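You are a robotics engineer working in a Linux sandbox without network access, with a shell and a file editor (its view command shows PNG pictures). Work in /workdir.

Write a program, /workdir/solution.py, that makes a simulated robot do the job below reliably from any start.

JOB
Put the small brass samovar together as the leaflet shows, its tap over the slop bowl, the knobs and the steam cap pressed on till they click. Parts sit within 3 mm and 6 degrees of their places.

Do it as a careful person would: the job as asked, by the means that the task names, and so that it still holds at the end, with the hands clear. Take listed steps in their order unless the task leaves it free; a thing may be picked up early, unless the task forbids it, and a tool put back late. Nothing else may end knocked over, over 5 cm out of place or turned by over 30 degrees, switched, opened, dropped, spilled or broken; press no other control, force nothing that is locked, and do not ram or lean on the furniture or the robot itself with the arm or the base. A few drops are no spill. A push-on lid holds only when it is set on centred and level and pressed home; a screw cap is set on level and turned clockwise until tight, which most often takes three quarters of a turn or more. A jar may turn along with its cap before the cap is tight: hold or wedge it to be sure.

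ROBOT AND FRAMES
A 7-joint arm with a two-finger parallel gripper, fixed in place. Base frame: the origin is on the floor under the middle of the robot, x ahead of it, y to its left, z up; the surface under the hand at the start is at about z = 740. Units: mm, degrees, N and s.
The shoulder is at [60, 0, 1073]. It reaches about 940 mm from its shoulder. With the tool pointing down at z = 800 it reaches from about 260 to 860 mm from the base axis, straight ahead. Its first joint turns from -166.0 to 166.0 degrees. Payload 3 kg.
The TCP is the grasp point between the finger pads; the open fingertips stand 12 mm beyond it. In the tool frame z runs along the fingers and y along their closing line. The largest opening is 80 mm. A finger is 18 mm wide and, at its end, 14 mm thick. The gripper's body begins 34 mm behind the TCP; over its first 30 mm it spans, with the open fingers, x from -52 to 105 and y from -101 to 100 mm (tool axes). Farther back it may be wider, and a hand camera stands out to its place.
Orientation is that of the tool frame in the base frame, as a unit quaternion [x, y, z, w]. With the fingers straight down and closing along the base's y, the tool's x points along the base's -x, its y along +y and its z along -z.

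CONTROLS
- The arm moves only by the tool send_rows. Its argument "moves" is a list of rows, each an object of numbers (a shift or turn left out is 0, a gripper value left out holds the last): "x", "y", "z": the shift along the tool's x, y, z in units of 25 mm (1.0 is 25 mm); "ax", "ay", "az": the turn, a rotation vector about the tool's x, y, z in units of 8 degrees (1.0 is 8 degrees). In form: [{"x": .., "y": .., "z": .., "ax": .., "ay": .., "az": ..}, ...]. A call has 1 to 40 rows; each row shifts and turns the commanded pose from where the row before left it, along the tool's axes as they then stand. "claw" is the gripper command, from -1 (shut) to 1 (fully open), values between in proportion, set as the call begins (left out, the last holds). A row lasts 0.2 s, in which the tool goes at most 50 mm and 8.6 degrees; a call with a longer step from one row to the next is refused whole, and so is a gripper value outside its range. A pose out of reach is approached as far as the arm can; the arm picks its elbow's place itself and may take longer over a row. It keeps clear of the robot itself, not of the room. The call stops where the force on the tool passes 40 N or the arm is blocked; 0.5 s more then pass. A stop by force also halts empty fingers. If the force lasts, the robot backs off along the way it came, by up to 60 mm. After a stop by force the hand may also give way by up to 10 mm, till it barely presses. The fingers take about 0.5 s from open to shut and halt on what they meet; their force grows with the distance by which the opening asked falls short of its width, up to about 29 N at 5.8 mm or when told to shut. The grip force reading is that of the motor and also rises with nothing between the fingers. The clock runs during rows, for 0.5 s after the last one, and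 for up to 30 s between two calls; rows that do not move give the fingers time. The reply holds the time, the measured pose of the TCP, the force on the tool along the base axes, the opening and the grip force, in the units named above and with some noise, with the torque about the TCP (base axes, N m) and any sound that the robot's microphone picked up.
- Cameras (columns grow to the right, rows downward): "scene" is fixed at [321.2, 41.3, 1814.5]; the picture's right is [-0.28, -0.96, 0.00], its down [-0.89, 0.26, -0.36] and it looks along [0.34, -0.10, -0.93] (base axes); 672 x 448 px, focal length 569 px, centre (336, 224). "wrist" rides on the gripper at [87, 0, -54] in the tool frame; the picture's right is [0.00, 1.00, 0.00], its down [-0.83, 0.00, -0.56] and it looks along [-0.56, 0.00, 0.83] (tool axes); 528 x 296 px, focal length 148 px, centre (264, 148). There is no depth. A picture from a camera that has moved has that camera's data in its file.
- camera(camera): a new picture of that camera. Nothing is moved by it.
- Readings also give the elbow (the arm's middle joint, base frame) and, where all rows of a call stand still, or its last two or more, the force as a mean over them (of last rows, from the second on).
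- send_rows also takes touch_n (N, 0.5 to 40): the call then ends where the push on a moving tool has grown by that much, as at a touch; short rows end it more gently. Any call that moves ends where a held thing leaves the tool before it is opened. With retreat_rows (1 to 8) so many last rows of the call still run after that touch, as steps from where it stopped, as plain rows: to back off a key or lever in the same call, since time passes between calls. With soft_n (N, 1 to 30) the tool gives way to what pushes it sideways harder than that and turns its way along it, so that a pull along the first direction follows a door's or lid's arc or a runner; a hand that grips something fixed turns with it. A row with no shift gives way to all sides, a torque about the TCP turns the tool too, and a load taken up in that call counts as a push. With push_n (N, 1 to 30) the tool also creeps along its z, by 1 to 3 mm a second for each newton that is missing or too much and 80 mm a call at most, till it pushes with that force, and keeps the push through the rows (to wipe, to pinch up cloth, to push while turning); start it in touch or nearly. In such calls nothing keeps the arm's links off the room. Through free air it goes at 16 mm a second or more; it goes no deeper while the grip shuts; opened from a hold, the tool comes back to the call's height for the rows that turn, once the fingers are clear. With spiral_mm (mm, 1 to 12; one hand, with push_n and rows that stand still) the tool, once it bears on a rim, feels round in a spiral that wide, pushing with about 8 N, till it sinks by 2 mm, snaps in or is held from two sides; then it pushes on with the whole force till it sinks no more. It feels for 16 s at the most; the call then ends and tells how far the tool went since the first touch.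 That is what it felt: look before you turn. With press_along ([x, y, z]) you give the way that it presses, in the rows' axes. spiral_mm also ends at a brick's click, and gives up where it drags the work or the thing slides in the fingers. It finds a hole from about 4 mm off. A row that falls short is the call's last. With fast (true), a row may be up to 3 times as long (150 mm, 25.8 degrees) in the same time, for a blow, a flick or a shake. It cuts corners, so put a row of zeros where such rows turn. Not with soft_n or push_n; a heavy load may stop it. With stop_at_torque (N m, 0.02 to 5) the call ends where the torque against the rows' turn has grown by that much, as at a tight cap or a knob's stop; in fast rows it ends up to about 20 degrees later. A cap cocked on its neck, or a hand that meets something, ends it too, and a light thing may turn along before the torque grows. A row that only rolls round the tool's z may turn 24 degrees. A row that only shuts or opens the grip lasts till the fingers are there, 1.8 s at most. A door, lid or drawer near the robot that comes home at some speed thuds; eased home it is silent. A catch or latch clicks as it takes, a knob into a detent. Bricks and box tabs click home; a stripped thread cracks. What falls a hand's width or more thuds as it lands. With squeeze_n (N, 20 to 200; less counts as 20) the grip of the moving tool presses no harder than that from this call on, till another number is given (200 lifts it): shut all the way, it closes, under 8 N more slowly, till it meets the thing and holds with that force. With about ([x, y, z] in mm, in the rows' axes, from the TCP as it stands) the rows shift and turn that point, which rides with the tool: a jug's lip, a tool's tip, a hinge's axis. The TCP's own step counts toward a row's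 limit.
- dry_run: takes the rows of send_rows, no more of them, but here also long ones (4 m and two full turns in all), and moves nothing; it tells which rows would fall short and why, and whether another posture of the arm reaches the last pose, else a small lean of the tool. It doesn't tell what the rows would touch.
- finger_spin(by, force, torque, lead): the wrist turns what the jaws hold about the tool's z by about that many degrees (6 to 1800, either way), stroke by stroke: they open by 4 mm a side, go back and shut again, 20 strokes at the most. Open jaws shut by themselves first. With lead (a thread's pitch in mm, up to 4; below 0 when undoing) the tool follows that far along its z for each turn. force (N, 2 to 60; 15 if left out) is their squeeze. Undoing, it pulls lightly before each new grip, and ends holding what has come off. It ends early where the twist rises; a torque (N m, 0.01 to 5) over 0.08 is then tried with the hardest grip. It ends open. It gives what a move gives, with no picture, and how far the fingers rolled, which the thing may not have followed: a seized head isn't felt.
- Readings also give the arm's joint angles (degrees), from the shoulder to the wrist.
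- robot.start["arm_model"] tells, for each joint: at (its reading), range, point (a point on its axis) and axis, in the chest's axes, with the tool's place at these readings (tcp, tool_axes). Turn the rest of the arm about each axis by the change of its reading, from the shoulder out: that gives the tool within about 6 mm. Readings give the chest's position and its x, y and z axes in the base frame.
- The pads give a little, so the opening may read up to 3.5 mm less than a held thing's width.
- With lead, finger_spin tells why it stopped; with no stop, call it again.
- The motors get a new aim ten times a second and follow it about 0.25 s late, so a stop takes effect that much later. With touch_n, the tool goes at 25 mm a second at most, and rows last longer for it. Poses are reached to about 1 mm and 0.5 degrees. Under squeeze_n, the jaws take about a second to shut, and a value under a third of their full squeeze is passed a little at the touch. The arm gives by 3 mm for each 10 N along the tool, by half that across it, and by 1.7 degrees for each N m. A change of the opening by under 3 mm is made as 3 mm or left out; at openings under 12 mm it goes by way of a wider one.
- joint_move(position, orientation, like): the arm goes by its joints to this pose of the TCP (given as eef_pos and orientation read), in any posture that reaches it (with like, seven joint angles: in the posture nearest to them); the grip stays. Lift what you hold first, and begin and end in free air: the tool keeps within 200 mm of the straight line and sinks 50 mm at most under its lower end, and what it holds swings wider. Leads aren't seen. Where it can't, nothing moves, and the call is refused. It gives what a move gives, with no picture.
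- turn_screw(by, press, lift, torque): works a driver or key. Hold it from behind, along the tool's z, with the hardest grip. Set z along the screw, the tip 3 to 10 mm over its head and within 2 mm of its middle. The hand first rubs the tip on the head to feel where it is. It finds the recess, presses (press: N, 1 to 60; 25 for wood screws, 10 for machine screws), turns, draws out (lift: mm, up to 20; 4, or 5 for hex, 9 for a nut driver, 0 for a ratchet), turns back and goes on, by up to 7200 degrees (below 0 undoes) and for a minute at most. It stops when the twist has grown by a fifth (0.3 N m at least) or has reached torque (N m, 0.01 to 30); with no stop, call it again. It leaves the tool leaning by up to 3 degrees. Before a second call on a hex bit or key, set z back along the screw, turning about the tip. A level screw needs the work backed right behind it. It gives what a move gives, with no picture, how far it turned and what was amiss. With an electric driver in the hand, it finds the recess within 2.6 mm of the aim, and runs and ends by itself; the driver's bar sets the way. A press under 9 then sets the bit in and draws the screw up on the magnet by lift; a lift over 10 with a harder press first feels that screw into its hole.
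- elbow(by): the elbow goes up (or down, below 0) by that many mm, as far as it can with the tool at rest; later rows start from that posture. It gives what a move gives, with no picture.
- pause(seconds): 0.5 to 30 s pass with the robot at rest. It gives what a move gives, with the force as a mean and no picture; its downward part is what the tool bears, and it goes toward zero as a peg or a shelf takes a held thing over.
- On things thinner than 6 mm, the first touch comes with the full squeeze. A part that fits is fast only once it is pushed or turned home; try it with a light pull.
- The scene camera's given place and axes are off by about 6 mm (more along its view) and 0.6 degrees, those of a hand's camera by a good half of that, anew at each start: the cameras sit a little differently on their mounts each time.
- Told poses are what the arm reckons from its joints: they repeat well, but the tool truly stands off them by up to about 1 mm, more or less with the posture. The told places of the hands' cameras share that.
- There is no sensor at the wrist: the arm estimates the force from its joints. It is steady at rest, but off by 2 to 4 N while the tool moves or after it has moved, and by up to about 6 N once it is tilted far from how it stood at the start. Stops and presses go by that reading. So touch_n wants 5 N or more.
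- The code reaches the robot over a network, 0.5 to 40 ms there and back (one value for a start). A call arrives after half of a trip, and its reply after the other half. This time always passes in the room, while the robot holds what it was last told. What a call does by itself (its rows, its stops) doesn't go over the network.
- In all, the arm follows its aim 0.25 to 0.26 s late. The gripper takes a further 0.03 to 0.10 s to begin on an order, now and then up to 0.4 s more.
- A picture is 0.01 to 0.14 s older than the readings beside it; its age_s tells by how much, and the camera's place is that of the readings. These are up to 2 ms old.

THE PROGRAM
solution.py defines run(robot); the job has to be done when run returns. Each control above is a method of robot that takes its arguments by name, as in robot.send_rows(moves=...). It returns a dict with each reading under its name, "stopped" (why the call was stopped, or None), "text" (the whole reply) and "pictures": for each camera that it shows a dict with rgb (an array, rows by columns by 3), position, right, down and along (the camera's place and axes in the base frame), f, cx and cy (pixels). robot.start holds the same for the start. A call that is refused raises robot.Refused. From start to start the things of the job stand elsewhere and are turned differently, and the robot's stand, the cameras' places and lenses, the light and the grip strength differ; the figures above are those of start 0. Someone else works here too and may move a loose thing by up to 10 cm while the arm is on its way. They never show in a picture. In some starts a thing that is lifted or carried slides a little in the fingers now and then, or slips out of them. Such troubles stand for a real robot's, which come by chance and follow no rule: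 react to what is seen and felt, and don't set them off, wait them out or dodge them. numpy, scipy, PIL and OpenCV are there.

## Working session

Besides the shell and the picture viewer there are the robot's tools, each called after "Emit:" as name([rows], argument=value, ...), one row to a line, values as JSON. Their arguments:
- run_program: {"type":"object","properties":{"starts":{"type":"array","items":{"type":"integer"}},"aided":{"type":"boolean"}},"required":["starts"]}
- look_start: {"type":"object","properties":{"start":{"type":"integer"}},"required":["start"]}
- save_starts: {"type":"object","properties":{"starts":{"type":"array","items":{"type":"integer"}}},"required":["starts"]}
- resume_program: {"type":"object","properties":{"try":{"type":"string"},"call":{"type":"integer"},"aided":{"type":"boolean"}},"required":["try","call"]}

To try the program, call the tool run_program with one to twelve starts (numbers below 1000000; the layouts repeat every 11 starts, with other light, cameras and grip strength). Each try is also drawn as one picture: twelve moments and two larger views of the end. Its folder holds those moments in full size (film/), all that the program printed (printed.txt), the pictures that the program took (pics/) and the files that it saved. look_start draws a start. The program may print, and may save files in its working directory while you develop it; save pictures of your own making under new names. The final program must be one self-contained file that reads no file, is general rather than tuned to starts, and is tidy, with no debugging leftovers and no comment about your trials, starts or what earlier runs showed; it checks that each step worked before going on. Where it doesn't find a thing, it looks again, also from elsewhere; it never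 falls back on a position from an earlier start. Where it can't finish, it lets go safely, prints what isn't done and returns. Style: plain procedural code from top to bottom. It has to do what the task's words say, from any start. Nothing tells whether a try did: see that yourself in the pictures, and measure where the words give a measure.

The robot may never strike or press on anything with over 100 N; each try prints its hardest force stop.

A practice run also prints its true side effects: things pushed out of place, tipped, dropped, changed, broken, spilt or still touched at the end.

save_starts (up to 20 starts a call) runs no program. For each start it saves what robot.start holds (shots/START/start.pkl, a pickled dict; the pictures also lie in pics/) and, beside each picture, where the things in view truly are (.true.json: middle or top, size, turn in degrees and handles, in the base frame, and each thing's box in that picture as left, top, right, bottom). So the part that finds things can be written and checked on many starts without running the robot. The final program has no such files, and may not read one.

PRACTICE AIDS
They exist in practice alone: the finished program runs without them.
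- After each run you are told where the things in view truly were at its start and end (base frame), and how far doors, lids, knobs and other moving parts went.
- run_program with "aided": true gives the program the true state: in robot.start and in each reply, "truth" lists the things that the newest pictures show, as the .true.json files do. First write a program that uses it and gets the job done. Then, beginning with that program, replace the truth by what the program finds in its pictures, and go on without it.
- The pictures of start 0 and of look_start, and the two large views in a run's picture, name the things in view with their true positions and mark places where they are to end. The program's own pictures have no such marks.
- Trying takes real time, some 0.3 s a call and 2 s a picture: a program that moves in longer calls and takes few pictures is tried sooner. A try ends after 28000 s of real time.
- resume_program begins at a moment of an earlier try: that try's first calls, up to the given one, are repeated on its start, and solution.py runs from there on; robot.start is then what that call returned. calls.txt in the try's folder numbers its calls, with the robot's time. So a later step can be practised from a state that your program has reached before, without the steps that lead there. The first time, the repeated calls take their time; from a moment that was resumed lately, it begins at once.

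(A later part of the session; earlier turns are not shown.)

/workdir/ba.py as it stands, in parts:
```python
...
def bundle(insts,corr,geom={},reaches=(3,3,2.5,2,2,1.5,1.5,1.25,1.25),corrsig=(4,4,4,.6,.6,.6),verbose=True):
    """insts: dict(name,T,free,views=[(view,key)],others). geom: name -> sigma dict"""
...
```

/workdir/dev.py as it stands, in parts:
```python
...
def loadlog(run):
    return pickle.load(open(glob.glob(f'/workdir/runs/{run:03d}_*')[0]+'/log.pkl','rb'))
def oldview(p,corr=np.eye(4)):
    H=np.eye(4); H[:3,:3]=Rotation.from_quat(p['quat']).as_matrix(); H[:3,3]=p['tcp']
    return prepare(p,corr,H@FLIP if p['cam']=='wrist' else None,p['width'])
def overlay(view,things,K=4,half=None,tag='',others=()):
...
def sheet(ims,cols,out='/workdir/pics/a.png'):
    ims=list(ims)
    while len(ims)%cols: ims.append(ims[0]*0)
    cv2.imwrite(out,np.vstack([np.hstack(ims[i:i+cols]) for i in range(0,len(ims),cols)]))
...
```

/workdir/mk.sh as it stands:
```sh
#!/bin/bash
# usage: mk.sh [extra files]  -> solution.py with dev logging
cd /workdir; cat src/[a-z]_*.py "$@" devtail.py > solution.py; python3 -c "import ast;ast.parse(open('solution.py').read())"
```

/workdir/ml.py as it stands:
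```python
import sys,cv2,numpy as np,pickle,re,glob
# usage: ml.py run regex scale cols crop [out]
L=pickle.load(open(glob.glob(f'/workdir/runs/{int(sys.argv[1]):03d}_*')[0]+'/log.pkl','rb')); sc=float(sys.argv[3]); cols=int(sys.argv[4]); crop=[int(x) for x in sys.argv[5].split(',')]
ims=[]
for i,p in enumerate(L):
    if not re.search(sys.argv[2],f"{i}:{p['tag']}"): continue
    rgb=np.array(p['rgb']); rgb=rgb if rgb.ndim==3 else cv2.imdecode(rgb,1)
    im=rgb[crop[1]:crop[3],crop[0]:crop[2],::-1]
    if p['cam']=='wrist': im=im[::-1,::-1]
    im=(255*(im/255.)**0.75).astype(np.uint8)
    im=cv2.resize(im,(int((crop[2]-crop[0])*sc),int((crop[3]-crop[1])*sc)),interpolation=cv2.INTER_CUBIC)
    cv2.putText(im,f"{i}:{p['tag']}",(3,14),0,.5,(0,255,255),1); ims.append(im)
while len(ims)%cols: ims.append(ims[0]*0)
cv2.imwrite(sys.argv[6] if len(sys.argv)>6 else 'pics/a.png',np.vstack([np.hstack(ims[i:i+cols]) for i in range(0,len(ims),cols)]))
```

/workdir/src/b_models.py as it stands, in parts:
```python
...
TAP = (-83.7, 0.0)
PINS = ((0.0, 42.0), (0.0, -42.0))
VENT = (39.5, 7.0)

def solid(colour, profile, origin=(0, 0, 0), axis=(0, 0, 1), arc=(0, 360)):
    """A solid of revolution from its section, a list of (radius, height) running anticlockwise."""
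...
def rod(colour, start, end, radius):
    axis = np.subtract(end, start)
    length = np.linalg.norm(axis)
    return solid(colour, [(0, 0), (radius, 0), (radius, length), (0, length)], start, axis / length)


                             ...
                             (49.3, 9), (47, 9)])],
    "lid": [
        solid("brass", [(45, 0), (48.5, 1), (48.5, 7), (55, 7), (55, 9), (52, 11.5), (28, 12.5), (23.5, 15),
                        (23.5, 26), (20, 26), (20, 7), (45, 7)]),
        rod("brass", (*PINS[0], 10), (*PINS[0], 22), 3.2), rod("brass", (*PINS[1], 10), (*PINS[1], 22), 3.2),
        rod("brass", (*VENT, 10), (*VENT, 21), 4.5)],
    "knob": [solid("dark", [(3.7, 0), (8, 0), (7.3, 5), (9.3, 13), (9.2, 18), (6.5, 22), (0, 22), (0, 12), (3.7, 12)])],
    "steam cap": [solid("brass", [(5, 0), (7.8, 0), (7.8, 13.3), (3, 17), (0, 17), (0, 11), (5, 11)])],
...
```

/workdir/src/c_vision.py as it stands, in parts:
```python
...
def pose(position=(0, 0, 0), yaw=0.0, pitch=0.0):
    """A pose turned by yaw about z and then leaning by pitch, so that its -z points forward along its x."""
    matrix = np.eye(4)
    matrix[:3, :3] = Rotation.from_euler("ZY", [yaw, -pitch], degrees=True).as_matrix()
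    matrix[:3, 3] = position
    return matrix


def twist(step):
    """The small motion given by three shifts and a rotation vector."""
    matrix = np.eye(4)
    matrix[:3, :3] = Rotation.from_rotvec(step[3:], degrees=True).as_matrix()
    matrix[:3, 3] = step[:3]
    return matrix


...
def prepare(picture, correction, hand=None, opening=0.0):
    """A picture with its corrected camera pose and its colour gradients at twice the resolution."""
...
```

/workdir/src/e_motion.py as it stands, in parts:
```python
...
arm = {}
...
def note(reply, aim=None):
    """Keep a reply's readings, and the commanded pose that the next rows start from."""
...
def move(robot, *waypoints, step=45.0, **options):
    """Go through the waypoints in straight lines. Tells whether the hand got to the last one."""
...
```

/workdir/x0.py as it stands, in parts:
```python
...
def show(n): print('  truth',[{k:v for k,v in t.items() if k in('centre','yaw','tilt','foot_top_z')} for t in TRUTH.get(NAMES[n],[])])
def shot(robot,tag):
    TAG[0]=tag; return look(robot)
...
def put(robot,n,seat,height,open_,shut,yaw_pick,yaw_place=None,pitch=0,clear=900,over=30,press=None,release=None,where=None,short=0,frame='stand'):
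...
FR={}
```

Emit:
resume_program(try="011_start4", call=133, aided=true)

```text
start 4: the program ran to its end; ended at 224 s after 61 calls; force stops 0; side effects: none; picture: runs/012_start4/film.png
truly, at the start (base frame, mm): samovar stand middle [713.0, 12.0, 753.0], turned -90.0 degrees; slop bowl middle [534.0, 45.0, 753.0], turned -121.0 degrees; ash cup middle [550.0, 252.0, 751.0], turned -117.0 degrees; draught collar middle [465.0, 249.0, 762.0], turned -129.0 degrees; fire grate middle [574.0, 439.0, 751.0], turned -67.0 degrees; samovar body middle [753.0, 223.0, 788.0], turned -85.0 degrees; fire tube middle [844.0, 363.0, 808.0], turned -93.0 degrees; tap key middle [534.0, -88.0, 772.0], turned -118.0 degrees; rim ring middle [840.0, -166.0, 748.0], turned -87.0 degrees; brass lid middle [834.0, -345.0, 753.0], turned -88.0 degrees; samovar crown middle [630.0, -126.0, 760.0], turned -60.0 degrees; flowered teapot middle [705.0, -258.0, 768.0], turned -87.0 degrees; leaf sieve middle [674.0, -432.0, 760.0], turned -105.0 degrees; china lid middle [532.0, -388.0, 754.0], turned -84.0 degrees; lid knob middle [628.0, -224.0, 751.0], turned -82.0 degrees; lid knob middle [484.0, -168.0, 751.0], turned -109.0 degrees
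truly, at the end (base frame, mm): samovar stand middle [713.0, 12.0, 753.0], turned -90.0 degrees; slop bowl middle [646.0, 12.0, 757.0], turned -78.0 degrees; draught collar middle [750.0, 12.0, 778.0], turned -149.0 degrees; samovar body middle [724.0, 12.0, 838.0], turned -91.0 degrees; fire tube middle [750.0, 13.0, 862.0], turned -114.0 degrees; tap key middle [667.0, 13.0, 842.0], turned -90.0 degrees; rim ring middle [751.0, 12.0, 887.0], turned -75.0 degrees; brass lid middle [751.0, 12.0, 903.0], turned -91.0 degrees; samovar crown middle [630.0, -126.0, 760.0], turned -60.0 degrees; flowered teapot middle [705.0, -257.0, 768.0], turned -87.0 degrees; leaf sieve middle [674.0, -432.0, 760.0], turned -105.0 degrees; china lid middle [532.0, -388.0, 754.0], turned -84.0 degrees; lid knob middle [628.0, -224.0, 751.0], turned -82.0 degrees; lid knob middle [484.0, -168.0, 751.0], turned -109.0 degrees; steam cap middle [589.0, -319.0, 749.0], turned -64.0 degrees; samovar leaflet middle [1044.0, 93.0, 873.0], turned -86.0 degrees
7.8] F [2.0, -0.3, 1.3] M [-0.1, 0.07, -0.16] w 48.0 29.9 q [-20, 73, -6, 55, 10, 27, -6] |  
   [33] send_ {} t 189.7 [835.3, -343.9, 795.9] F [0.8, -0.4, -3.3] M [0.04, 0.1, -0.16] w 48.0 30.2 q [-20, 69, -6, 59, 10, 27, -6] |  
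   [35] send_ {} t 194.3 [749.9, 13.1, 967.1] F [-0.7, 0.6, -4.5] M [-0.07, -0.24, -0.06] w 48.0 29.8 q [24, 24, -23, 112, -8, 23, 37] |  
   [37] send_ {'touch_n': 8} t 199.0 [751.6, 12.7, 917.6] F [0.4, -0.4, -2.0] M [0.01, 0.02, -0.1] w 48.0 29.9 q [23, 30, -23, 112, -7, 18, 37] | stopped in row 19: the force on the tool changed by as much as was asked; the commanded po 
  reached seat z 890.6 expected 889.0
   [39] send_ {'claw': 0.44999999999999996} t 200.4 [751.6, 12.6, 917.6] F [0.9, -0.6, -2.0] M [0.05, 0.02, -0.07] w 57.9 0.0 q [23, 30, -23, 112, -7, 18, 37] |  
   [41] send_ {} t 201.8 [751.2, 12.5, 967.9] F [1.1, 1.1, -2.9] M [-0.27, -0.11, -0.1] w 57.9 0.1 q [24, 24, -24, 112, -8, 23, 37] |  
  truth [{'centre': [751.0, 12.0, 903.0], 'yaw': -91.0, 'tilt': 0, 'foot_top_z': [890.0, 916.0]}]
  truth [{'centre': [713.0, 12.0, 753.0], 'yaw': -90.0, 'tilt': 0, 'foot_top_z': [740.0, 766.0]}]
   [43] send_ {} t 202.6 [750.9, 11.7, 996.8] F [1.4, 1.6, -3.3] M [-0.18, 0.06, -0.27] w 57.9 0.2 q [24, 22, -24, 111, -8, 27, 36] |  
   [44] send_ {} t 204.5 [748.3, 11.5, 975.6] F [1.7, 2.5, -2.2] M [-0.33, 0.09, -0.1] w 57.9 0.1 q [9, 30, -10, 91, 6, 60, -3] |  
   [46] send_ {} t 206.3 [748.4, 12.1, 974.6] F [1.1, 2.5, -3.1] M [-0.2, 0.0, -0.16] w 57.9 0.0 q [15, 31, -17, 91, 10, 60, 40] |  
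   [48] send_ {} t 208.1 [748.6, 11.4, 974.2] F [1.1, 1.8, -2.7] M [-0.25, 0.1, -0.19] w 57.9 0.0 q [20, 32, -24, 91, 15, 60, 83] |  
   [50] send_ {} t 212.1 [748.8, 11.4, 974.5] F [-0.9, 0.9, -1.6] M [-0.08, -0.11, 0.04] w 57.9 0.0 q [2, 30, -1, 91, 1, 60, -44] |  
   [52] send_ {} t 213.9 [748.7, 11.6, 974.8] F [1.6, 1.1, -3.2] M [-0.07, 0.16, -0.04] w 57.9 0.0 q [-2, 30, 4, 91, -2, 59, -88] |  
   [54] send_ {} t 215.8 [748.6, 11.5, 974.6] F [1.6, 1.5, -3.1] M [-0.19, 0.08, 0.0] w 57.9 0.0 q [-9, 30, 12, 91, -7, 59, -130] |  
   [56] send_ {} t 217.5 [748.4, 11.6, 974.8] F [1.6, 0.8, -1.7] M [-0.04, 0.13, -0.01] w 57.9 0.1 q [-15, 31, 19, 91, -11, 60, -172] |  
   [58] send_ {} t 222.7 [709.6, 11.4, 965.7] F [-0.1, 1.2, -1.8] M [-0.21, 0.05, -0.04] w 57.9 0.1 q [9, 24, -9, 102, 5, 54, -2] |  
   [60] send_ {} t 223.7 [789.5, 10.9, 965.6] F [0.9, 1.9, -2.7] M [-0.33, 0.06, -0.04] w 57.9 0.1 q [7, 39, -8, 78, 6, 64, -2] |  
pictures 28 cpu 1
```

```bash
cd /workdir; cut -c1-230 runs/012_start4/printed.txt | head -36; tail -2 runs/012_start4/calls.txt; python3 ml.py 12 '(ring|lid)' 1.25 6 164,40,364,280
```

```text
   [1] send_ {} t 149.8 [700.1, -0.1, 1019.8] F [1.2, 1.3, -3.2] M [-0.15, 0.11, -0.03] w 49.5 0.1 q [1, 18, -1, 102, 1, 60, -1] |  
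   [2] send_ {} t 150.8 [749.2, 12.6, 985.8] F [1.8, 2.5, -2.7] M [-0.31, 0.17, -0.05] w 49.5 0.1 q [2, 29, -1, 90, 0, 61, 0] |  
   [4] send_ {} t 152.4 [650.4, -150.4, 999.5] F [1.1, 0.4, -3.5] M [-0.01, 0.11, 0.04] w 49.5 0.1 q [-9, 15, -5, 110, 2, 55, -16] |  
===== ring [ 840. -166.  740.] yaw 3.0 tilt 0.0
   [6] send_ {'claw': 0.375} t 156.0 [840.0, -165.3, 817.3] F [0.4, 0.8, -4.1] M [-0.07, -0.03, 0.01] w 54.6 0.0 q [-10, 70, -5, 43, 5, 67, -2] |  
   [8] send_ {} t 156.9 [840.4, -165.0, 783.4] F [0.0, 3.1, -2.0] M [-0.43, -0.02, -0.02] w 54.6 0.0 q [-10, 76, -4, 39, 5, 66, -1] |  
  seen [ 840.09 -165.75  740.  ] yaw 3.0 tilt 0.0 0.17
   [10] send_ {'touch_n': 10} t 159.0 [840.2, -164.6, 758.0] F [0.0, 0.2, -2.8] M [-0.03, 0.03, 0.15] w 54.6 0.1 q [-10, 81, -4, 32, 5, 67, -1] |  
   [11] send_ {'claw': 1.0} t 164.9 [840.2, -164.5, 757.8] F [0.1, 0.2, -3.3] M [0.01, 0.03, 0.13] w 67.5 0.0 q [-10, 81, -4, 32, 5, 67, -1] |  
   [13] send_ {} t 166.3 [840.7, -165.2, 787.8] F [0.4, 2.0, -2.4] M [-0.3, -0.06, -0.32] w 67.5 0.1 q [-10, 74, -4, 40, 5, 66, -1] |  
   [15] send_ {} t 170.2 [749.9, 12.6, 927.1] F [-0.1, 2.1, -2.2] M [-0.18, 0.01, -0.02] w 67.5 0.1 q [2, 33, -1, 93, 1, 54, 0] |  
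   [17] send_ {'touch_n': 8} t 173.2 [749.8, 12.5, 896.9] F [-0.1, 1.2, 1.6] M [-0.03, 0.39, -0.02] w 67.5 0.1 q [2, 36, -1, 93, 1, 52, 0] |  
  reached seat z 878.4 expected 879.0
   [19] send_ {'claw': 0.375} t 175.5 [750.2, 12.6, 896.0] F [0.3, 0.9, 1.4] M [-0.16, -0.05, -0.05] w 54.3 0.1 q [2, 36, -1, 93, 1, 51, 0] |  
   [21] send_ {} t 176.9 [749.5, 12.8, 943.6] F [1.6, 2.0, -2.7] M [-0.27, 0.2, -0.1] w 54.3 0.1 q [2, 32, -1, 92, 1, 56, 0] |  
  truth [{'centre': [751.0, 12.0, 887.0], 'yaw': -75.0, 'tilt': 0, 'foot_top_z': [879.0, 896.0]}]
  truth [{'centre': [713.0, 12.0, 753.0], 'yaw': -90.0, 'tilt': 0, 'foot_top_z': [740.0, 766.0]}]
   [23] send_ {} t 177.7 [749.4, 12.6, 985.3] F [1.1, 1.8, -3.9] M [-0.18, 0.05, -0.14] w 54.3 0.1 q [2, 29, -1, 90, 1, 61, 0] |  
   [25] send_ {} t 180.3 [701.4, -249.3, 980.0] F [1.0, 0.7, -2.8] M [0.04, 0.07, -0.01] w 54.3 0.0 q [-13, 30, -10, 91, 6, 60, -1] |  
===== lid [ 834. -345.  740.] yaw 2.0 tilt 0.0
   [26] send_ {'claw': 0.6499999999999999} t 183.2 [836.1, -343.8, 827.9] F [0.4, 0.6, -2.4] M [-0.2, -0.06, -0.08] w 66.3 0.0 q [-19, 65, -7, 62, 10, 28, -5] |  
   [28] send_ {} t 185.0 [835.0, -344.4, 790.9] F [0.7, 1.0, -1.7] M [-0.11, -0.04, -0.04] w 66.3 0.0 q [-20, 69, -6, 58, 10, 27, -5] |  
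  seen [ 834.5  -344.91  740.  ] yaw 2.3 tilt 0.0 0.2
   [30] send_ {'touch_n': 10} t 187.0 [835.5, -344.1, 767.9] F [3.1, 0.1, 1.1] M [-0.02, 0.4, -0.07] w 66.3 0.2 q [-20, 73, -6, 55, 10, 27, -5] |  
   [31] send_ {'claw': -1.0} t 188.3 [834.8, -344.1, 767.8] F [2.0, -0.3, 1.3] M [-0.1, 0.07, -0.16] w 48.0 29.9 q [-20, 73, -6, 55, 10, 27, -6] |  
   [33] send_ {} t 189.7 [835.3, -343.9, 795.9] F [0.8, -0.4, -3.3] M [0.04, 0.1, -0.16] w 48.0 30.2 q [-20, 69, -6, 59, 10, 27, -6] |  
   [35] send_ {} t 194.3 [749.9, 13.1, 967.1] F [-0.7, 0.6, -4.5] M [-0.07, -0.24, -0.06] w 48.0 29.8 q [24, 24, -23, 112, -8, 23, 37] |  
   [37] send_ {'touch_n': 8} t 199.0 [751.6, 12.7, 917.6] F [0.4, -0.4, -2.0] M [0.01, 0.02, -0.1] w 48.0 29.9 q [23, 30, -23, 112, -7, 18, 37] | stopped in row 19: the force on the tool changed by as much as was asked; the comman
  reached seat z 890.6 expected 889.0
   [39] send_ {'claw': 0.44999999999999996} t 200.4 [751.6, 12.6, 917.6] F [0.9, -0.6, -2.0] M [0.05, 0.02, -0.07] w 57.9 0.0 q [23, 30, -23, 112, -7, 18, 37] |  
   [41] send_ {} t 201.8 [751.2, 12.5, 967.9] F [1.1, 1.1, -2.9] M [-0.27, -0.11, -0.1] w 57.9 0.1 q [24, 24, -24, 112, -8, 23, 37] |  
  truth [{'centre': [751.0, 12.0, 903.0], 'yaw': -91.0, 'tilt': 0, 'foot_top_z': [890.0, 916.0]}]
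  truth [{'centre': [713.0, 12.0, 753.0], 'yaw': -90.0, 'tilt': 0, 'foot_top_z': [740.0, 766.0]}]
   [43] send_ {} t 202.6 [750.9, 11.7, 996.8] F [1.4, 1.6, -3.3] M [-0.18, 0.06, -0.27] w 57.9 0.2 q [24, 22, -24, 111, -8, 27, 36] |  
   [44] send_ {} t 204.5 [748.3, 11.5, 975.6] F [1.7, 2.5, -2.2] M [-0.33, 0.09, -0.1] w 57.9 0.1 q [9, 30, -10, 91, 6, 60, -3] |  
   [46] send_ {} t 206.3 [748.4, 12.1, 974.6] F [1.1, 2.5, -3.1] M [-0.2, 0.0, -0.16] w 57.9 0.0 q [15, 31, -17, 91, 10, 60, 40] |  
193 223.7 s send_rows
194 223.8 s camera
```

View /workdir/pics/a.png

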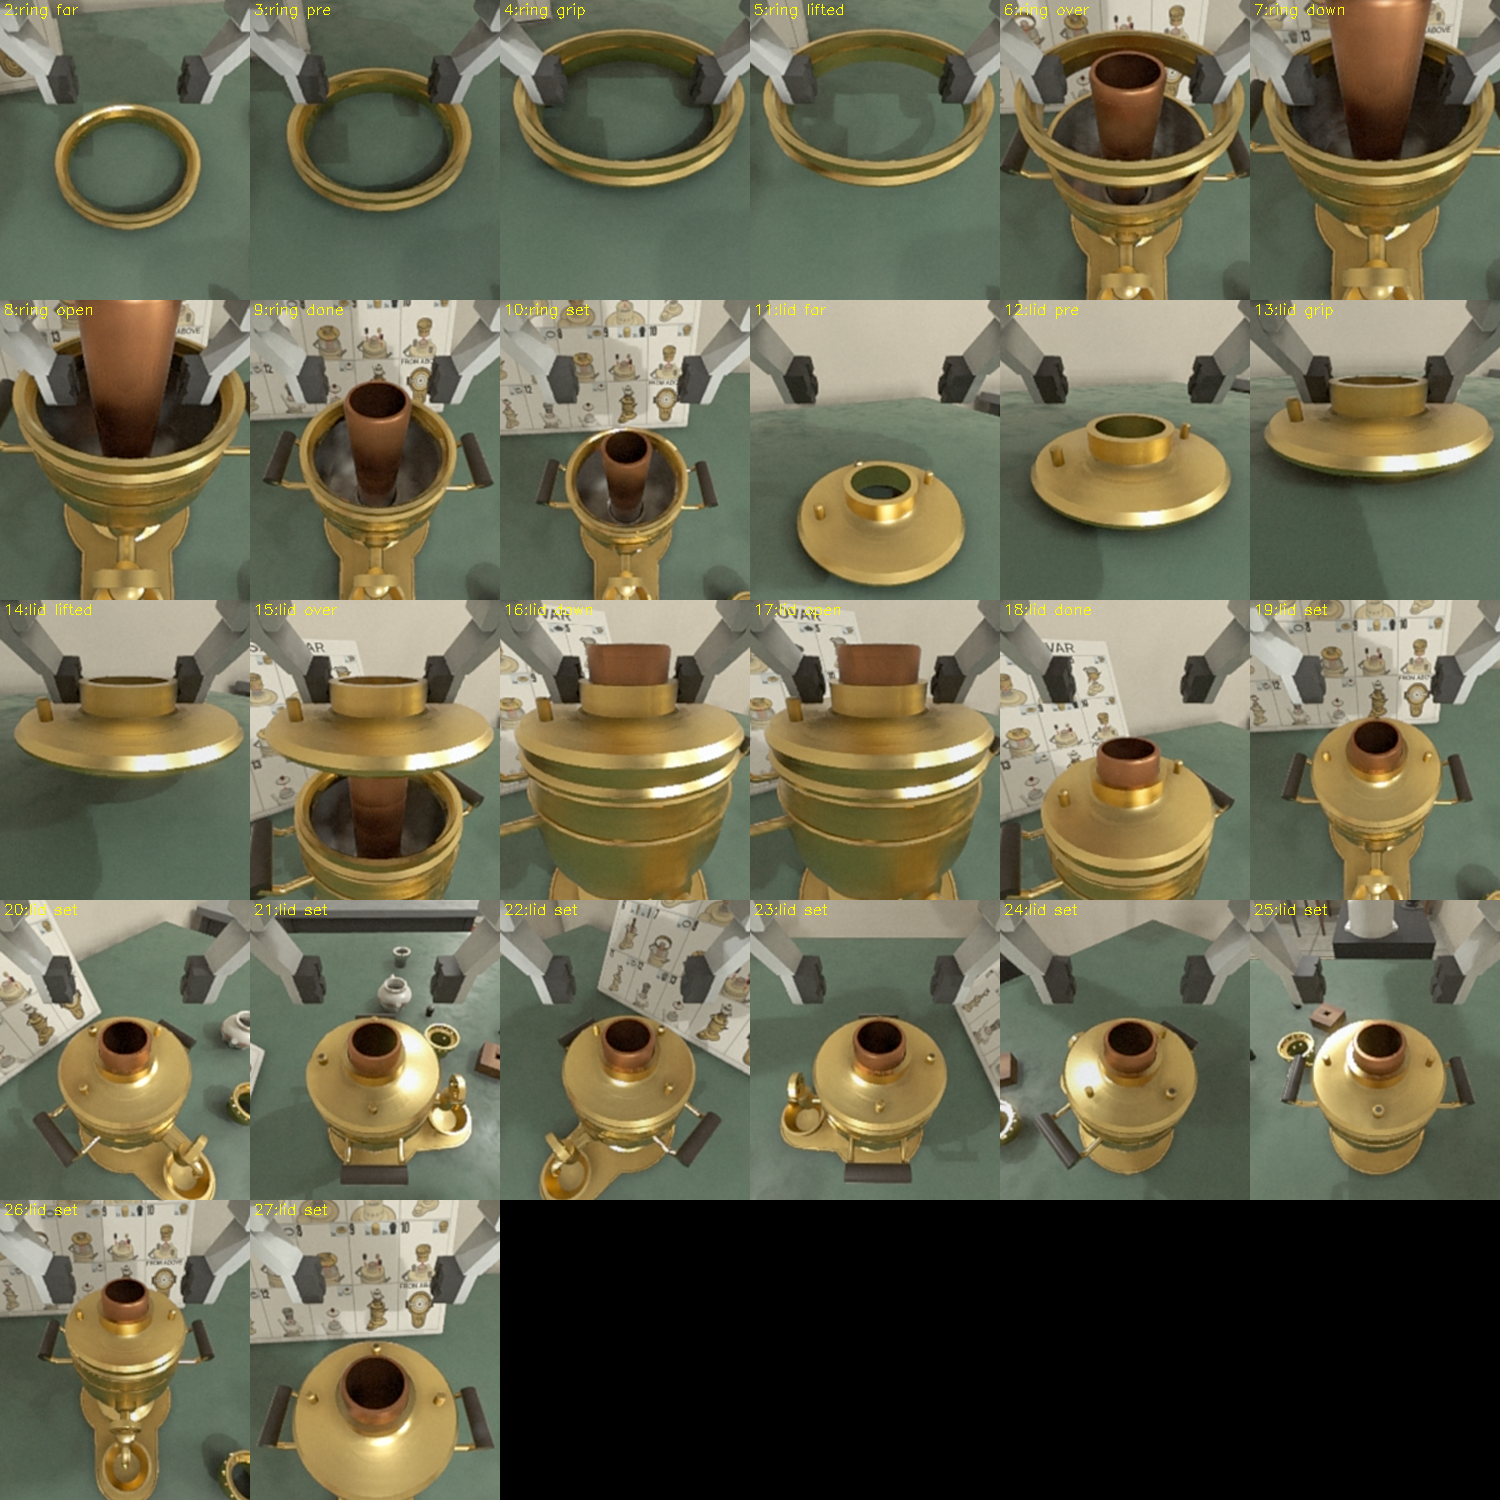

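```bash
cd /workdir && cat >> dev.py <<'E'
def view_of(p,corr=None):
    if 'hand' not in p: return oldview(p,np.eye(4) if corr is None else corr)
    q=dict(p); q['rgb']=cv2.imdecode(p['rgb'],1)
    if p['cam']!='wrist': return prepare(q,np.eye(4))
    return prepare(q,p['mount'] if corr is None else corr,p['hand'],p['opening'])
E
cat > t3.py <<'E'
from ba import *
L=loadlog(12); L7=loadlog(7); L11=loadlog(11)
corr=pickle.load(open('corr.pkl','rb'))
V={i:view_of(L[i]) for i in range(len(L))}
S=dict(name='stand',T=pose((749.2,12.5,740),0),free=[2,2,0,0,0,1],views=[(view_of(L7[i]),7) for i in range(12)])
tube=pose((750,13,793))
B=dict(name='lid',T=pose((750.6,12.3,889.6),-1),free=[2,2,1,0,0,2],views=[(V[i],7) for i in range(18,28)],others=[('tube',tube)])
B2=dict(name='lid',T=pose((834.3,-345,740),2),free=[2,2,0,0,0,2],views=[(V[i],7) for i in (11,12,13)]+[(view_of(L7[i]),7) for i in (36,37,38)])
corr=bundle([S,B,B2],corr,reaches=(3,3,2,2))
corr=bundle([S,B,B2],corr,{'lid':{'s':1,('s',1):.7,('s',2):.7,('s',3):.7,('o',1):[2,2,0],('o',2):[2,2,0],('o',3):[3,4,0]}},reaches=[3]*5+[2]*6+[1.5]*6+[1.25]*2)
sheet([overlay(V[i],[('lid',B['T'])],4,260,str(i),[('tube',tube)]) for i in (19,21,23,24,25,27)]+[overlay(V[i],[('lid',B2['T'])],3,260,str(i)) for i in (11,12,13)],3)
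E
time python3 t3.py
```

```text
corr 7 [ 3.16 -1.3   4.16] [ 0.51 -0.47 -0.3 ]
stand [749.18  12.53 740.  ] 0.1 0.0 [0.38 0.36 0.35 0.37 0.41 0.43 0.36 0.44 0.37 0.4  0.44 0.42]
lid [750.76  12.53 890.27] -0.91 0.0 [0.2  0.26 0.32 0.37 0.29 0.27 0.27 0.27 0.29 0.21]
lid [ 834.54 -345.05  740.  ] 2.74 0.0 [0.26 0.25 0.21 0.34 0.29 0.3 ]
corr 7 [ 1.96 -2.02  4.08] [ 0.24 -0.07 -0.13]
stand [749.22  12.48 740.  ] 0.17 0.0 [0.24 0.24 0.24 0.25 0.29 0.3  0.24 0.29 0.28 0.29 0.26 0.26]
lid [751.04  12.91 890.51] -0.27 0.0 [0.34 0.35 0.33 0.36 0.34 0.37 0.35 0.31 0.32 0.32]
lid [ 834.41 -345.03  740.  ] 2.14 0.0 [0.24 0.3  0.16 0.41 0.36 0.27]
lid 0 [0. 0. 0.] (45.0,0.0) (48.9,0.8) (48.5,7.0) (54.9,7.3) (54.2,8.7) (51.6,12.5) (28.0,12.5) (23.4,14.6) (23.7,26.5) (19.0,26.1) (20.4,7.5) (45.0,7.0)
lid 1 [-0.82 40.79 10.  ] (0.0,0.0) (3.0,0.0) (2.7,11.3) (0.0,12.1)
lid 2 [ -0.49 -40.89  10.  ] (0.0,0.0) (2.8,0.0) (2.8,11.3) (0.0,12.0)
lid 3 [38.94  5.66 10.  ] (0.0,0.0) (4.6,0.0) (4.3,11.2) (0.0,11.0)
real	0m9.535s
user	0m14.447s
sys	0m0.662s
```

View /workdir/pics/a.png

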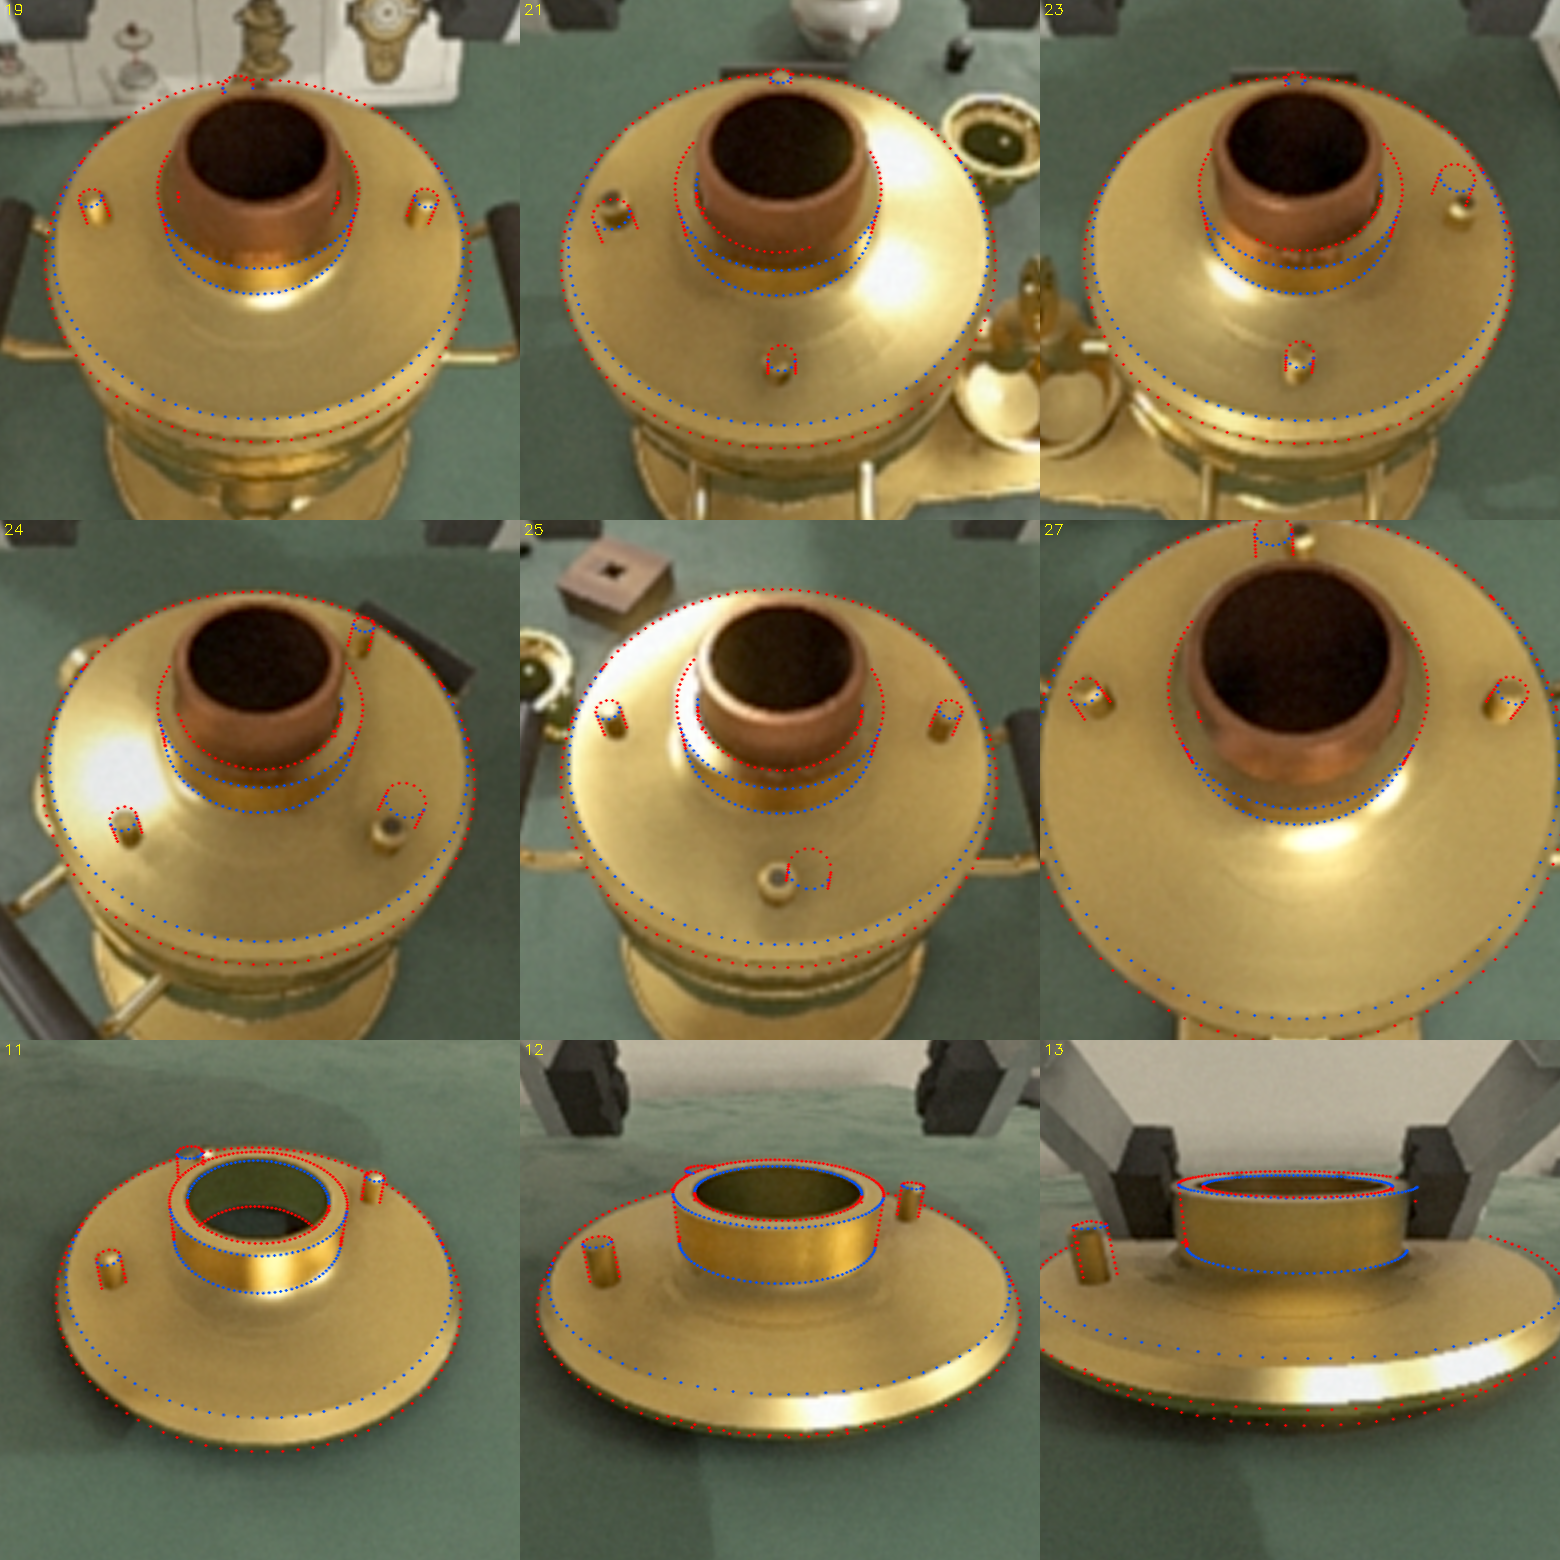

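```bash
cd /workdir && python3 - <<'E'
s=open('src/b_models.py').read()
s=s.replace('PINS = ((0.0, 42.0), (0.0, -42.0))','PINS = ((0.0, 41.0), (0.0, -41.0))').replace('VENT = (39.5, 7.0)','VENT = (40.0, 0.0)')
a=s.index('    "lid": ['); b=s.index('    "knob"')
s=s[:a]+'''    "lid": [
        solid("brass", [(45, 0), (48.7, 1), (48.7, 7), (54.8, 7), (54.6, 8.7), (51.6, 12), (28, 12.8), (23.6, 14.6),
                        (23.6, 26.2), (19.6, 26.2), (19.8, 7), (45, 7)]),
        rod("brass", (*PINS[0], 10), (*PINS[0], 21), 2.8), rod("brass", (*PINS[1], 10), (*PINS[1], 21), 2.8),
        solid("brass", [(2, 10), (3.6, 10), (3.6, 19), (2, 19)], (*VENT, 0))],
'''+s[b:]
open('src/b_models.py','w').write(s)
E
sed -i "s/('o',3):\[3,4,0\]/('o',3):[2,2,1]/" t3.py; python3 t3.py; python3 - <<'E'
import json,glob
for k in ['flowered teapot','brass lid','samovar body','samovar stand','tap key']:
    print(k,[ [t['yaw']+90 for t in json.load(open(f'/workdir/shots/{i}/pics/000_scene.true.json'))['things'] if t['name']==k] for i in range(11)])
E
```

```text
corr 7 [ 2.98 -1.46  4.23] [ 0.46 -0.43 -0.22]
stand [749.19  12.51 740.  ] 0.05 0.0 [0.37 0.36 0.34 0.36 0.41 0.43 0.36 0.44 0.37 0.4  0.43 0.41]
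lid [750.85  12.73 890.51] -1.07 0.0 [0.26 0.37 0.38 0.46 0.38 0.37 0.4  0.36 0.31 0.26]
lid [ 834.51 -345.06  740.  ] 1.97 0.0 [0.3  0.34 0.18 0.42 0.43 0.33]
corr 7 [ 1.91 -2.19  4.16] [ 0.2  -0.04 -0.1 ]
stand [749.22  12.49 740.  ] 0.16 0.0 [0.23 0.25 0.25 0.25 0.29 0.3  0.25 0.29 0.28 0.3  0.25 0.26]
lid [751.04  12.92 890.19] -0.96 0.0 [0.33 0.39 0.33 0.39 0.33 0.37 0.39 0.33 0.32 0.37]
lid [ 834.21 -344.94  740.  ] 1.86 0.0 [0.27 0.36 0.14 0.43 0.36 0.32]
lid 0 [0. 0. 0.] (45.0,0.0) (49.1,0.9) (48.7,7.0) (54.8,7.4) (54.3,8.7) (51.7,12.8) (28.0,12.8) (23.4,14.6) (23.7,26.7) (18.9,26.0) (20.3,7.7) (45.0,7.0)
lid 1 [-0.39 40.32 10.  ] (0.0,0.0) (2.6,0.0) (3.2,10.8) (0.0,11.0)
lid 2 [ -0.37 -40.42  10.  ] (0.0,0.0) (2.3,0.0) (3.0,11.0) (0.0,11.0)
lid 3 [40.34 -0.03 -0.18] (2.0,10.0) (3.7,10.0) (3.7,18.2) (1.9,19.7)
flowered teapot [[5.0], [-14.0], [-1.0], [-10.0], [3.0], [2.0], [-11.0], [-4.0], [-14.0], [-5.0], [2.0]]
brass lid [[25.0], [1.0], [10.0], [-15.0], [2.0], [-8.0], [-23.0], [4.0], [34.0], [2.0], [10.0]]
samovar body [[-10.0], [3.0], [3.0], [-8.0], [5.0], [-20.0], [10.0], [11.0], [-19.0], [-28.0], [-5.0]]
samovar stand [[-10.0], [5.0], [-2.0], [3.0], [0.0], [-2.0], [-1.0], [2.0], [1.0], [4.0], [0.0]]
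tap key [[4.0], [-27.0], [9.0], [-22.0], [-28.0], [6.0], [-24.0], [-13.0], [-4.0], [-7.0], [8.0]]
```

```bash
cd /workdir && sed -i 's/PINS = ((0.0, 41.0), (0.0, -41.0))/PINS = ((0.0, 40.5), (0.0, -40.5))/; s/VENT = (40.0, 0.0)/VENT = (40.5, 0.0)/' src/b_models.py && cat > x2.py <<'E'
def run(robot):
    note(robot.start); arm['mount']=twist(np.array([2.2,-2,4.2,.25,-.15,-.15]))
    FR['stand']=pose((749.5,12.5,740),0); FR['lid']=pose((750.9,12.7,890),-1)
    at=lambda x,y,z: pose((x,y,z))
    move(robot,pose((650,-150,980)))
    put(robot,'steam cap',at(*VENT,12.4),14,36,0,0,0,clear=950,over=22,release=24,where=pose((589.3,-319,740)),frame='lid',press=(10,16,22,28))
    show('lid'); show('body')
    put(robot,'knob',at(*PINS[0],12.4),19,40,0,-30,-90,clear=955,over=22,release=28,where=pose((628,-224,740)),frame='lid',press=(10,16,22,28))
    show('lid'); show('body')
    put(robot,'knob',at(*PINS[1],12.4),19,40,0,0,90,clear=955,over=22,release=28,where=pose((484,-168,740)),frame='lid',press=(10,16,22,28))
    show('lid'); show('body')
    move(robot,pose((750,12,985))); shot(robot,'knobs set')
E
./mk.sh x0.py x2.py
```

```text
(no output)
```

Emit:
resume_program(try="012_start4", call=194, aided=true)

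```text
start 4: the program ran to its end; ended at 309 s after 78 calls; force stops 0; side effects: none; picture: runs/013_start4/film.png
truly, at the start (base frame, mm): samovar stand middle [713.0, 12.0, 753.0], turned -90.0 degrees; slop bowl middle [534.0, 45.0, 753.0], turned -121.0 degrees; ash cup middle [550.0, 252.0, 751.0], turned -117.0 degrees; draught collar middle [465.0, 249.0, 762.0], turned -129.0 degrees; fire grate middle [574.0, 439.0, 751.0], turned -67.0 degrees; samovar body middle [753.0, 223.0, 788.0], turned -85.0 degrees; fire tube middle [844.0, 363.0, 808.0], turned -93.0 degrees; tap key middle [534.0, -88.0, 772.0], turned -118.0 degrees; rim ring middle [840.0, -166.0, 748.0], turned -87.0 degrees; brass lid middle [834.0, -345.0, 753.0], turned -88.0 degrees; samovar crown middle [630.0, -126.0, 760.0], turned -60.0 degrees; flowered teapot middle [705.0, -258.0, 768.0], turned -87.0 degrees; leaf sieve middle [674.0, -432.0, 760.0], turned -105.0 degrees; china lid middle [532.0, -388.0, 754.0], turned -84.0 degrees; lid knob middle [628.0, -224.0, 751.0], turned -82.0 degrees; lid knob middle [484.0, -168.0, 751.0], turned -109.0 degrees
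truly, at the end (base frame, mm): samovar stand middle [713.0, 12.0, 753.0], turned -90.0 degrees; slop bowl middle [647.0, 12.0, 757.0], turned -78.0 degrees; draught collar middle [751.0, 12.0, 778.0], turned -149.0 degrees; samovar body middle [726.0, 13.0, 838.0], turned -91.0 degrees; fire tube middle [752.0, 12.0, 862.0], turned -114.0 degrees; tap key middle [668.0, 13.0, 842.0], turned -90.0 degrees; rim ring middle [753.0, 11.0, 887.0], turned -74.0 degrees; brass lid middle [753.0, 11.0, 903.0], turned -91.0 degrees; samovar crown middle [630.0, -126.0, 760.0], turned -60.0 degrees; flowered teapot middle [705.0, -257.0, 768.0], turned -87.0 degrees; leaf sieve middle [674.0, -432.0, 760.0], turned -105.0 degrees; china lid middle [532.0, -388.0, 754.0], turned -84.0 degrees; lid knob middle [753.0, 52.0, 912.0], turned -130.0 degrees; lid knob middle [753.0, -30.0, 912.0], turned -17.0 degrees; steam cap middle [794.0, 10.0, 910.0], turned -64.0 degrees; key block middle [534.0, -89.0, 753.0], turned -118.0 degrees
 send_ {'touch_n': 10} t 286.0 [483.8, -167.9, 759.5] F [0.4, 0.6, -2.4] M [-0.12, -0.01, 0.09] w 39.6 0.0 q [-5, 26, -12, 142, 23, 13, -38] |  
   [57] send_ {'claw': -1.0} t 287.3 [484.0, -167.8, 759.0] F [0.8, 1.7, -3.2] M [-0.16, 0.01, 0.04] w 17.1 30.2 q [-6, 26, -12, 142, 23, 13, -38] |  
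   [59] send_ {} t 288.7 [483.7, -167.7, 789.0] F [-0.5, 0.9, -2.2] M [-0.13, -0.24, -0.14] w 17.1 30.2 q [-2, 21, -16, 144, 19, 17, -36] |  
   [61] send_ {} t 293.3 [750.6, -27.9, 943.6] F [0.1, 1.7, -2.5] M [-0.1, 0.0, -0.02] w 17.1 29.5 q [6, 33, -10, 92, 6, 56, -96] |  
   [63] send_ {'touch_n': 8} t 295.6 [750.2, -28.2, 927.8] F [0.1, -0.1, -1.6] M [0.02, 0.13, 0.0] w 17.1 29.6 q [6, 34, -10, 92, 6, 54, -96] | stopped in row 8: the force on the tool changed by as much as was asked; the commanded pos 
  reached seat z 908.8 expected 902.4
   [65] send_ {'push_n': 10} t 297.1 [750.8, -28.9, 919.7] F [-1.1, 2.1, 10.3] M [-0.22, 0.27, 0.07] w 17.1 29.8 q [6, 34, -10, 92, 7, 53, -96] |  ['heard: snap']
  after push 10 seat z 900.7
   [67] send_ {'push_n': 16} t 298.7 [750.8, -28.9, 919.7] F [-1.4, 1.3, 17.0] M [-0.19, 0.27, 0.07] w 17.1 30.2 q [6, 34, -10, 93, 6, 53, -96] |  
  after push 16 seat z 900.7
   [69] send_ {'push_n': 22} t 300.3 [751.9, -29.1, 919.3] F [-3.7, 0.3, 21.3] M [-0.3, 0.16, 0.05] w 17.1 30.3 q [6, 34, -10, 92, 6, 53, -96] |  
  after push 22 seat z 900.3
   [71] send_ {'push_n': 28} t 301.9 [752.8, -29.3, 915.0] F [-3.8, -0.9, 21.2] M [-0.03, -0.02, 0.0] w 17.4 29.3 q [6, 35, -9, 93, 6, 52, -96] |  
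  after push 28 seat z 896.0
   [73] send_ {'claw': -0.30000000000000004} t 304.5 [752.9, -28.9, 915.1] F [1.1, 1.7, -1.8] M [-0.21, 0.03, 0.0] w 28.2 0.2 q [6, 35, -9, 93, 6, 52, -96] |  
   [75] send_ {} t 305.9 [750.6, -28.4, 949.7] F [1.3, 1.1, -3.3] M [-0.06, -0.03, -0.13] w 28.2 0.1 q [5, 32, -9, 91, 6, 57, -95] |  
  truth [{'centre': [753.0, 52.0, 912.0], 'yaw': -130.0, 'tilt': 0, 'foot_top_z': [901.0, 924.0]}, {'centre': [753.0, -30.0, 912.0], 'yaw': -17.0, 'tilt': 0, 'foot_top_z': [901.0, 924.0]}]
  truth [{'centre': [713.0, 12.0, 753.0], 'yaw': -90.0, 'tilt': 0, 'foot_top_z': [740.0, 766.0]}]
  truth [{'centre': [753.0, 11.0, 903.0], 'yaw': -91.0, 'tilt': 0, 'foot_top_z': [890.0, 916.0]}]
  truth [{'centre': [726.0, 13.0, 838.0], 'yaw': -91.0, 'tilt': 0, 'foot_top_z': [790.0, 886.0]}]
   [77] send_ {} t 308.9 [750.2, 12.6, 984.5] F [0.3, 2.0, -3.0] M [-0.19, -0.08, -0.02] w 28.2 0.1 q [20, 32, -24, 90, 14, 62, -7] |  
pictures 37 cpu 2
```

```bash
cd /workdir; cut -c1-200 runs/013_start4/printed.txt | grep -E 'push|reached|truth|=====|touch|DROP' | head -50; tail -2 runs/013_start4/calls.txt; python3 ml.py 13 '(over|down|done|set|pushed)' 1.6 7 199,90,329,230
```

```text
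===== steam cap [ 589.3 -319.   740. ] yaw -0.0 tilt 0.0
   [6] send_ {'touch_n': 10} t 233.0 [589.2, -318.9, 753.3] F [0.4, 1.2, -2.3] M [-0.15, 0.11, 0.05] w 36.0 0.0 q [-18, 42, -12, 109, 17, 30, -42] |  
   [13] send_ {'touch_n': 8} t 242.9 [791.4, 12.3, 915.8] F [0.9, 2.5, -1.6] M [-0.38, 0.04, -0.04] w 14.7 30.7 q [7, 42, -8, 80, 6, 59, -2] | stopped in row 9: the force on the tool changed by as muc
  reached seat z 901.8 expected 902.4
   [15] send_ {'push_n': 10} t 244.5 [792.5, 12.4, 915.7] F [0.1, 0.8, 9.9] M [-0.23, 0.08, 0.01] w 14.7 29.7 q [7, 42, -8, 79, 6, 58, -2] |  
  after push 10 seat z 901.7
   [17] send_ {'push_n': 16} t 246.1 [793.1, 12.3, 915.4] F [0.6, 0.6, 15.1] M [-0.1, 0.1, -0.05] w 14.7 30.2 q [7, 42, -8, 80, 6, 58, -2] |  
  after push 16 seat z 901.4
   [19] send_ {'push_n': 22} t 247.7 [794.5, 12.3, 913.9] F [1.5, 1.4, 21.4] M [-0.23, 0.08, 0.04] w 14.7 30.5 q [7, 43, -8, 79, 6, 57, -2] |  ['heard: snap']
  after push 22 seat z 899.9
   [21] send_ {'push_n': 28} t 249.3 [795.1, 12.2, 913.8] F [2.2, 0.3, 27.4] M [-0.17, 0.13, 0.11] w 14.7 30.0 q [7, 43, -8, 80, 6, 57, -2] |  
  after push 28 seat z 899.8
  truth []
  truth [{'centre': [713.0, 12.0, 753.0], 'yaw': -90.0, 'tilt': 0, 'foot_top_z': [740.0, 766.0]}]
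  truth [{'centre': [753.0, 13.0, 903.0], 'yaw': -91.0, 'tilt': 0, 'foot_top_z': [890.0, 916.0]}]
  truth [{'centre': [726.0, 13.0, 838.0], 'yaw': -91.0, 'tilt': 0, 'foot_top_z': [790.0, 886.0]}]
===== knob [ 628. -224.  740.] yaw -0.0 tilt 0.0
   [31] send_ {'touch_n': 10} t 259.6 [626.0, -223.0, 759.6] F [-1.1, 0.7, -2.0] M [-0.12, -0.07, 0.09] w 39.6 0.1 q [-9, 40, -12, 111, 16, 30, -2] |  
   [38] send_ {'touch_n': 8} t 268.5 [751.7, 53.6, 930.4] F [1.0, 2.3, -1.4] M [-0.38, 0.04, -0.02] w 17.4 29.9 q [21, 35, -20, 91, 14, 56, 86] | stopped in row 8: the force on the tool changed by as 
  reached seat z 911.4 expected 902.4
   [40] send_ {'push_n': 10} t 270.1 [752.3, 53.5, 930.2] F [-2.8, 1.6, 8.6] M [-0.33, -0.25, 0.0] w 17.4 29.6 q [20, 35, -20, 91, 14, 56, 86] |  
  after push 10 seat z 911.2
   [42] send_ {'push_n': 16} t 271.7 [752.4, 52.7, 919.9] F [2.0, 0.7, 5.4] M [-0.09, 0.09, 0.08] w 17.4 29.1 q [20, 36, -20, 91, 14, 55, 86] |  
  after push 16 seat z 900.9
   [44] send_ {'push_n': 22} t 273.3 [752.9, 54.5, 914.4] F [-3.5, 2.4, 15.9] M [-0.19, -0.08, 0.13] w 17.7 30.1 q [20, 37, -19, 92, 14, 54, 86] |  ['heard: snap']
  after push 22 seat z 895.4
   [46] send_ {'push_n': 28} t 274.9 [753.8, 55.7, 914.8] F [-6.0, 3.3, 27.9] M [-0.24, 0.11, 0.1] w 17.7 30.2 q [20, 37, -19, 91, 14, 54, 86] |  
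  after push 28 seat z 895.8
  truth [{'centre': [753.0, 54.0, 912.0], 'yaw': -132.0, 'tilt': 0, 'foot_top_z': [901.0, 924.0]}, {'centre': [484.0, -168.0, 751.0], 'yaw': -109.0, 'tilt': 0, 'foot_top_z': [740.0, 762.0]}]
  truth [{'centre': [713.0, 12.0, 753.0], 'yaw': -90.0, 'tilt': 0, 'foot_top_z': [740.0, 766.0]}]
  truth [{'centre': [751.0, 13.0, 903.0], 'yaw': -92.0, 'tilt': 0, 'foot_top_z': [890.0, 916.0]}]
  truth [{'centre': [726.0, 13.0, 838.0], 'yaw': -92.0, 'tilt': 0, 'foot_top_z': [790.0, 886.0]}]
===== knob [ 484. -168.  740.] yaw -0.0 tilt 0.0
   [56] send_ {'touch_n': 10} t 286.0 [483.8, -167.9, 759.5] F [0.4, 0.6, -2.4] M [-0.12, -0.01, 0.09] w 39.6 0.0 q [-5, 26, -12, 142, 23, 13, -38] |  
   [63] send_ {'touch_n': 8} t 295.6 [750.2, -28.2, 927.8] F [0.1, -0.1, -1.6] M [0.02, 0.13, 0.0] w 17.1 29.6 q [6, 34, -10, 92, 6, 54, -96] | stopped in row 8: the force on the tool changed by as mu
  reached seat z 908.8 expected 902.4
   [65] send_ {'push_n': 10} t 297.1 [750.8, -28.9, 919.7] F [-1.1, 2.1, 10.3] M [-0.22, 0.27, 0.07] w 17.1 29.8 q [6, 34, -10, 92, 7, 53, -96] |  ['heard: snap']
  after push 10 seat z 900.7
   [67] send_ {'push_n': 16} t 298.7 [750.8, -28.9, 919.7] F [-1.4, 1.3, 17.0] M [-0.19, 0.27, 0.07] w 17.1 30.2 q [6, 34, -10, 93, 6, 53, -96] |  
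  after push 16 seat z 900.7
   [69] send_ {'push_n': 22} t 300.3 [751.9, -29.1, 919.3] F [-3.7, 0.3, 21.3] M [-0.3, 0.16, 0.05] w 17.1 30.3 q [6, 34, -10, 92, 6, 53, -96] |  
  after push 22 seat z 900.3
   [71] send_ {'push_n': 28} t 301.9 [752.8, -29.3, 915.0] F [-3.8, -0.9, 21.2] M [-0.03, -0.02, 0.0] w 17.4 29.3 q [6, 35, -9, 93, 6, 52, -96] |  
  after push 28 seat z 896.0
  truth [{'centre': [753.0, 52.0, 912.0], 'yaw': -130.0, 'tilt': 0, 'foot_top_z': [901.0, 924.0]}, {'centre': [753.0, -30.0, 912.0], 'yaw': -17.0, 'tilt': 0, 'foot_top_z': [901.0, 924.0]}]
  truth [{'centre': [713.0, 12.0, 753.0], 'yaw': -90.0, 'tilt': 0, 'foot_top_z': [740.0, 766.0]}]
  truth [{'centre': [753.0, 11.0, 903.0], 'yaw': -91.0, 'tilt': 0, 'foot_top_z': [890.0, 916.0]}]
  truth [{'centre': [726.0, 13.0, 838.0], 'yaw': -91.0, 'tilt': 0, 'foot_top_z': [790.0, 886.0]}]
271 308.9 s send_rows
272 308.9 s camera
```

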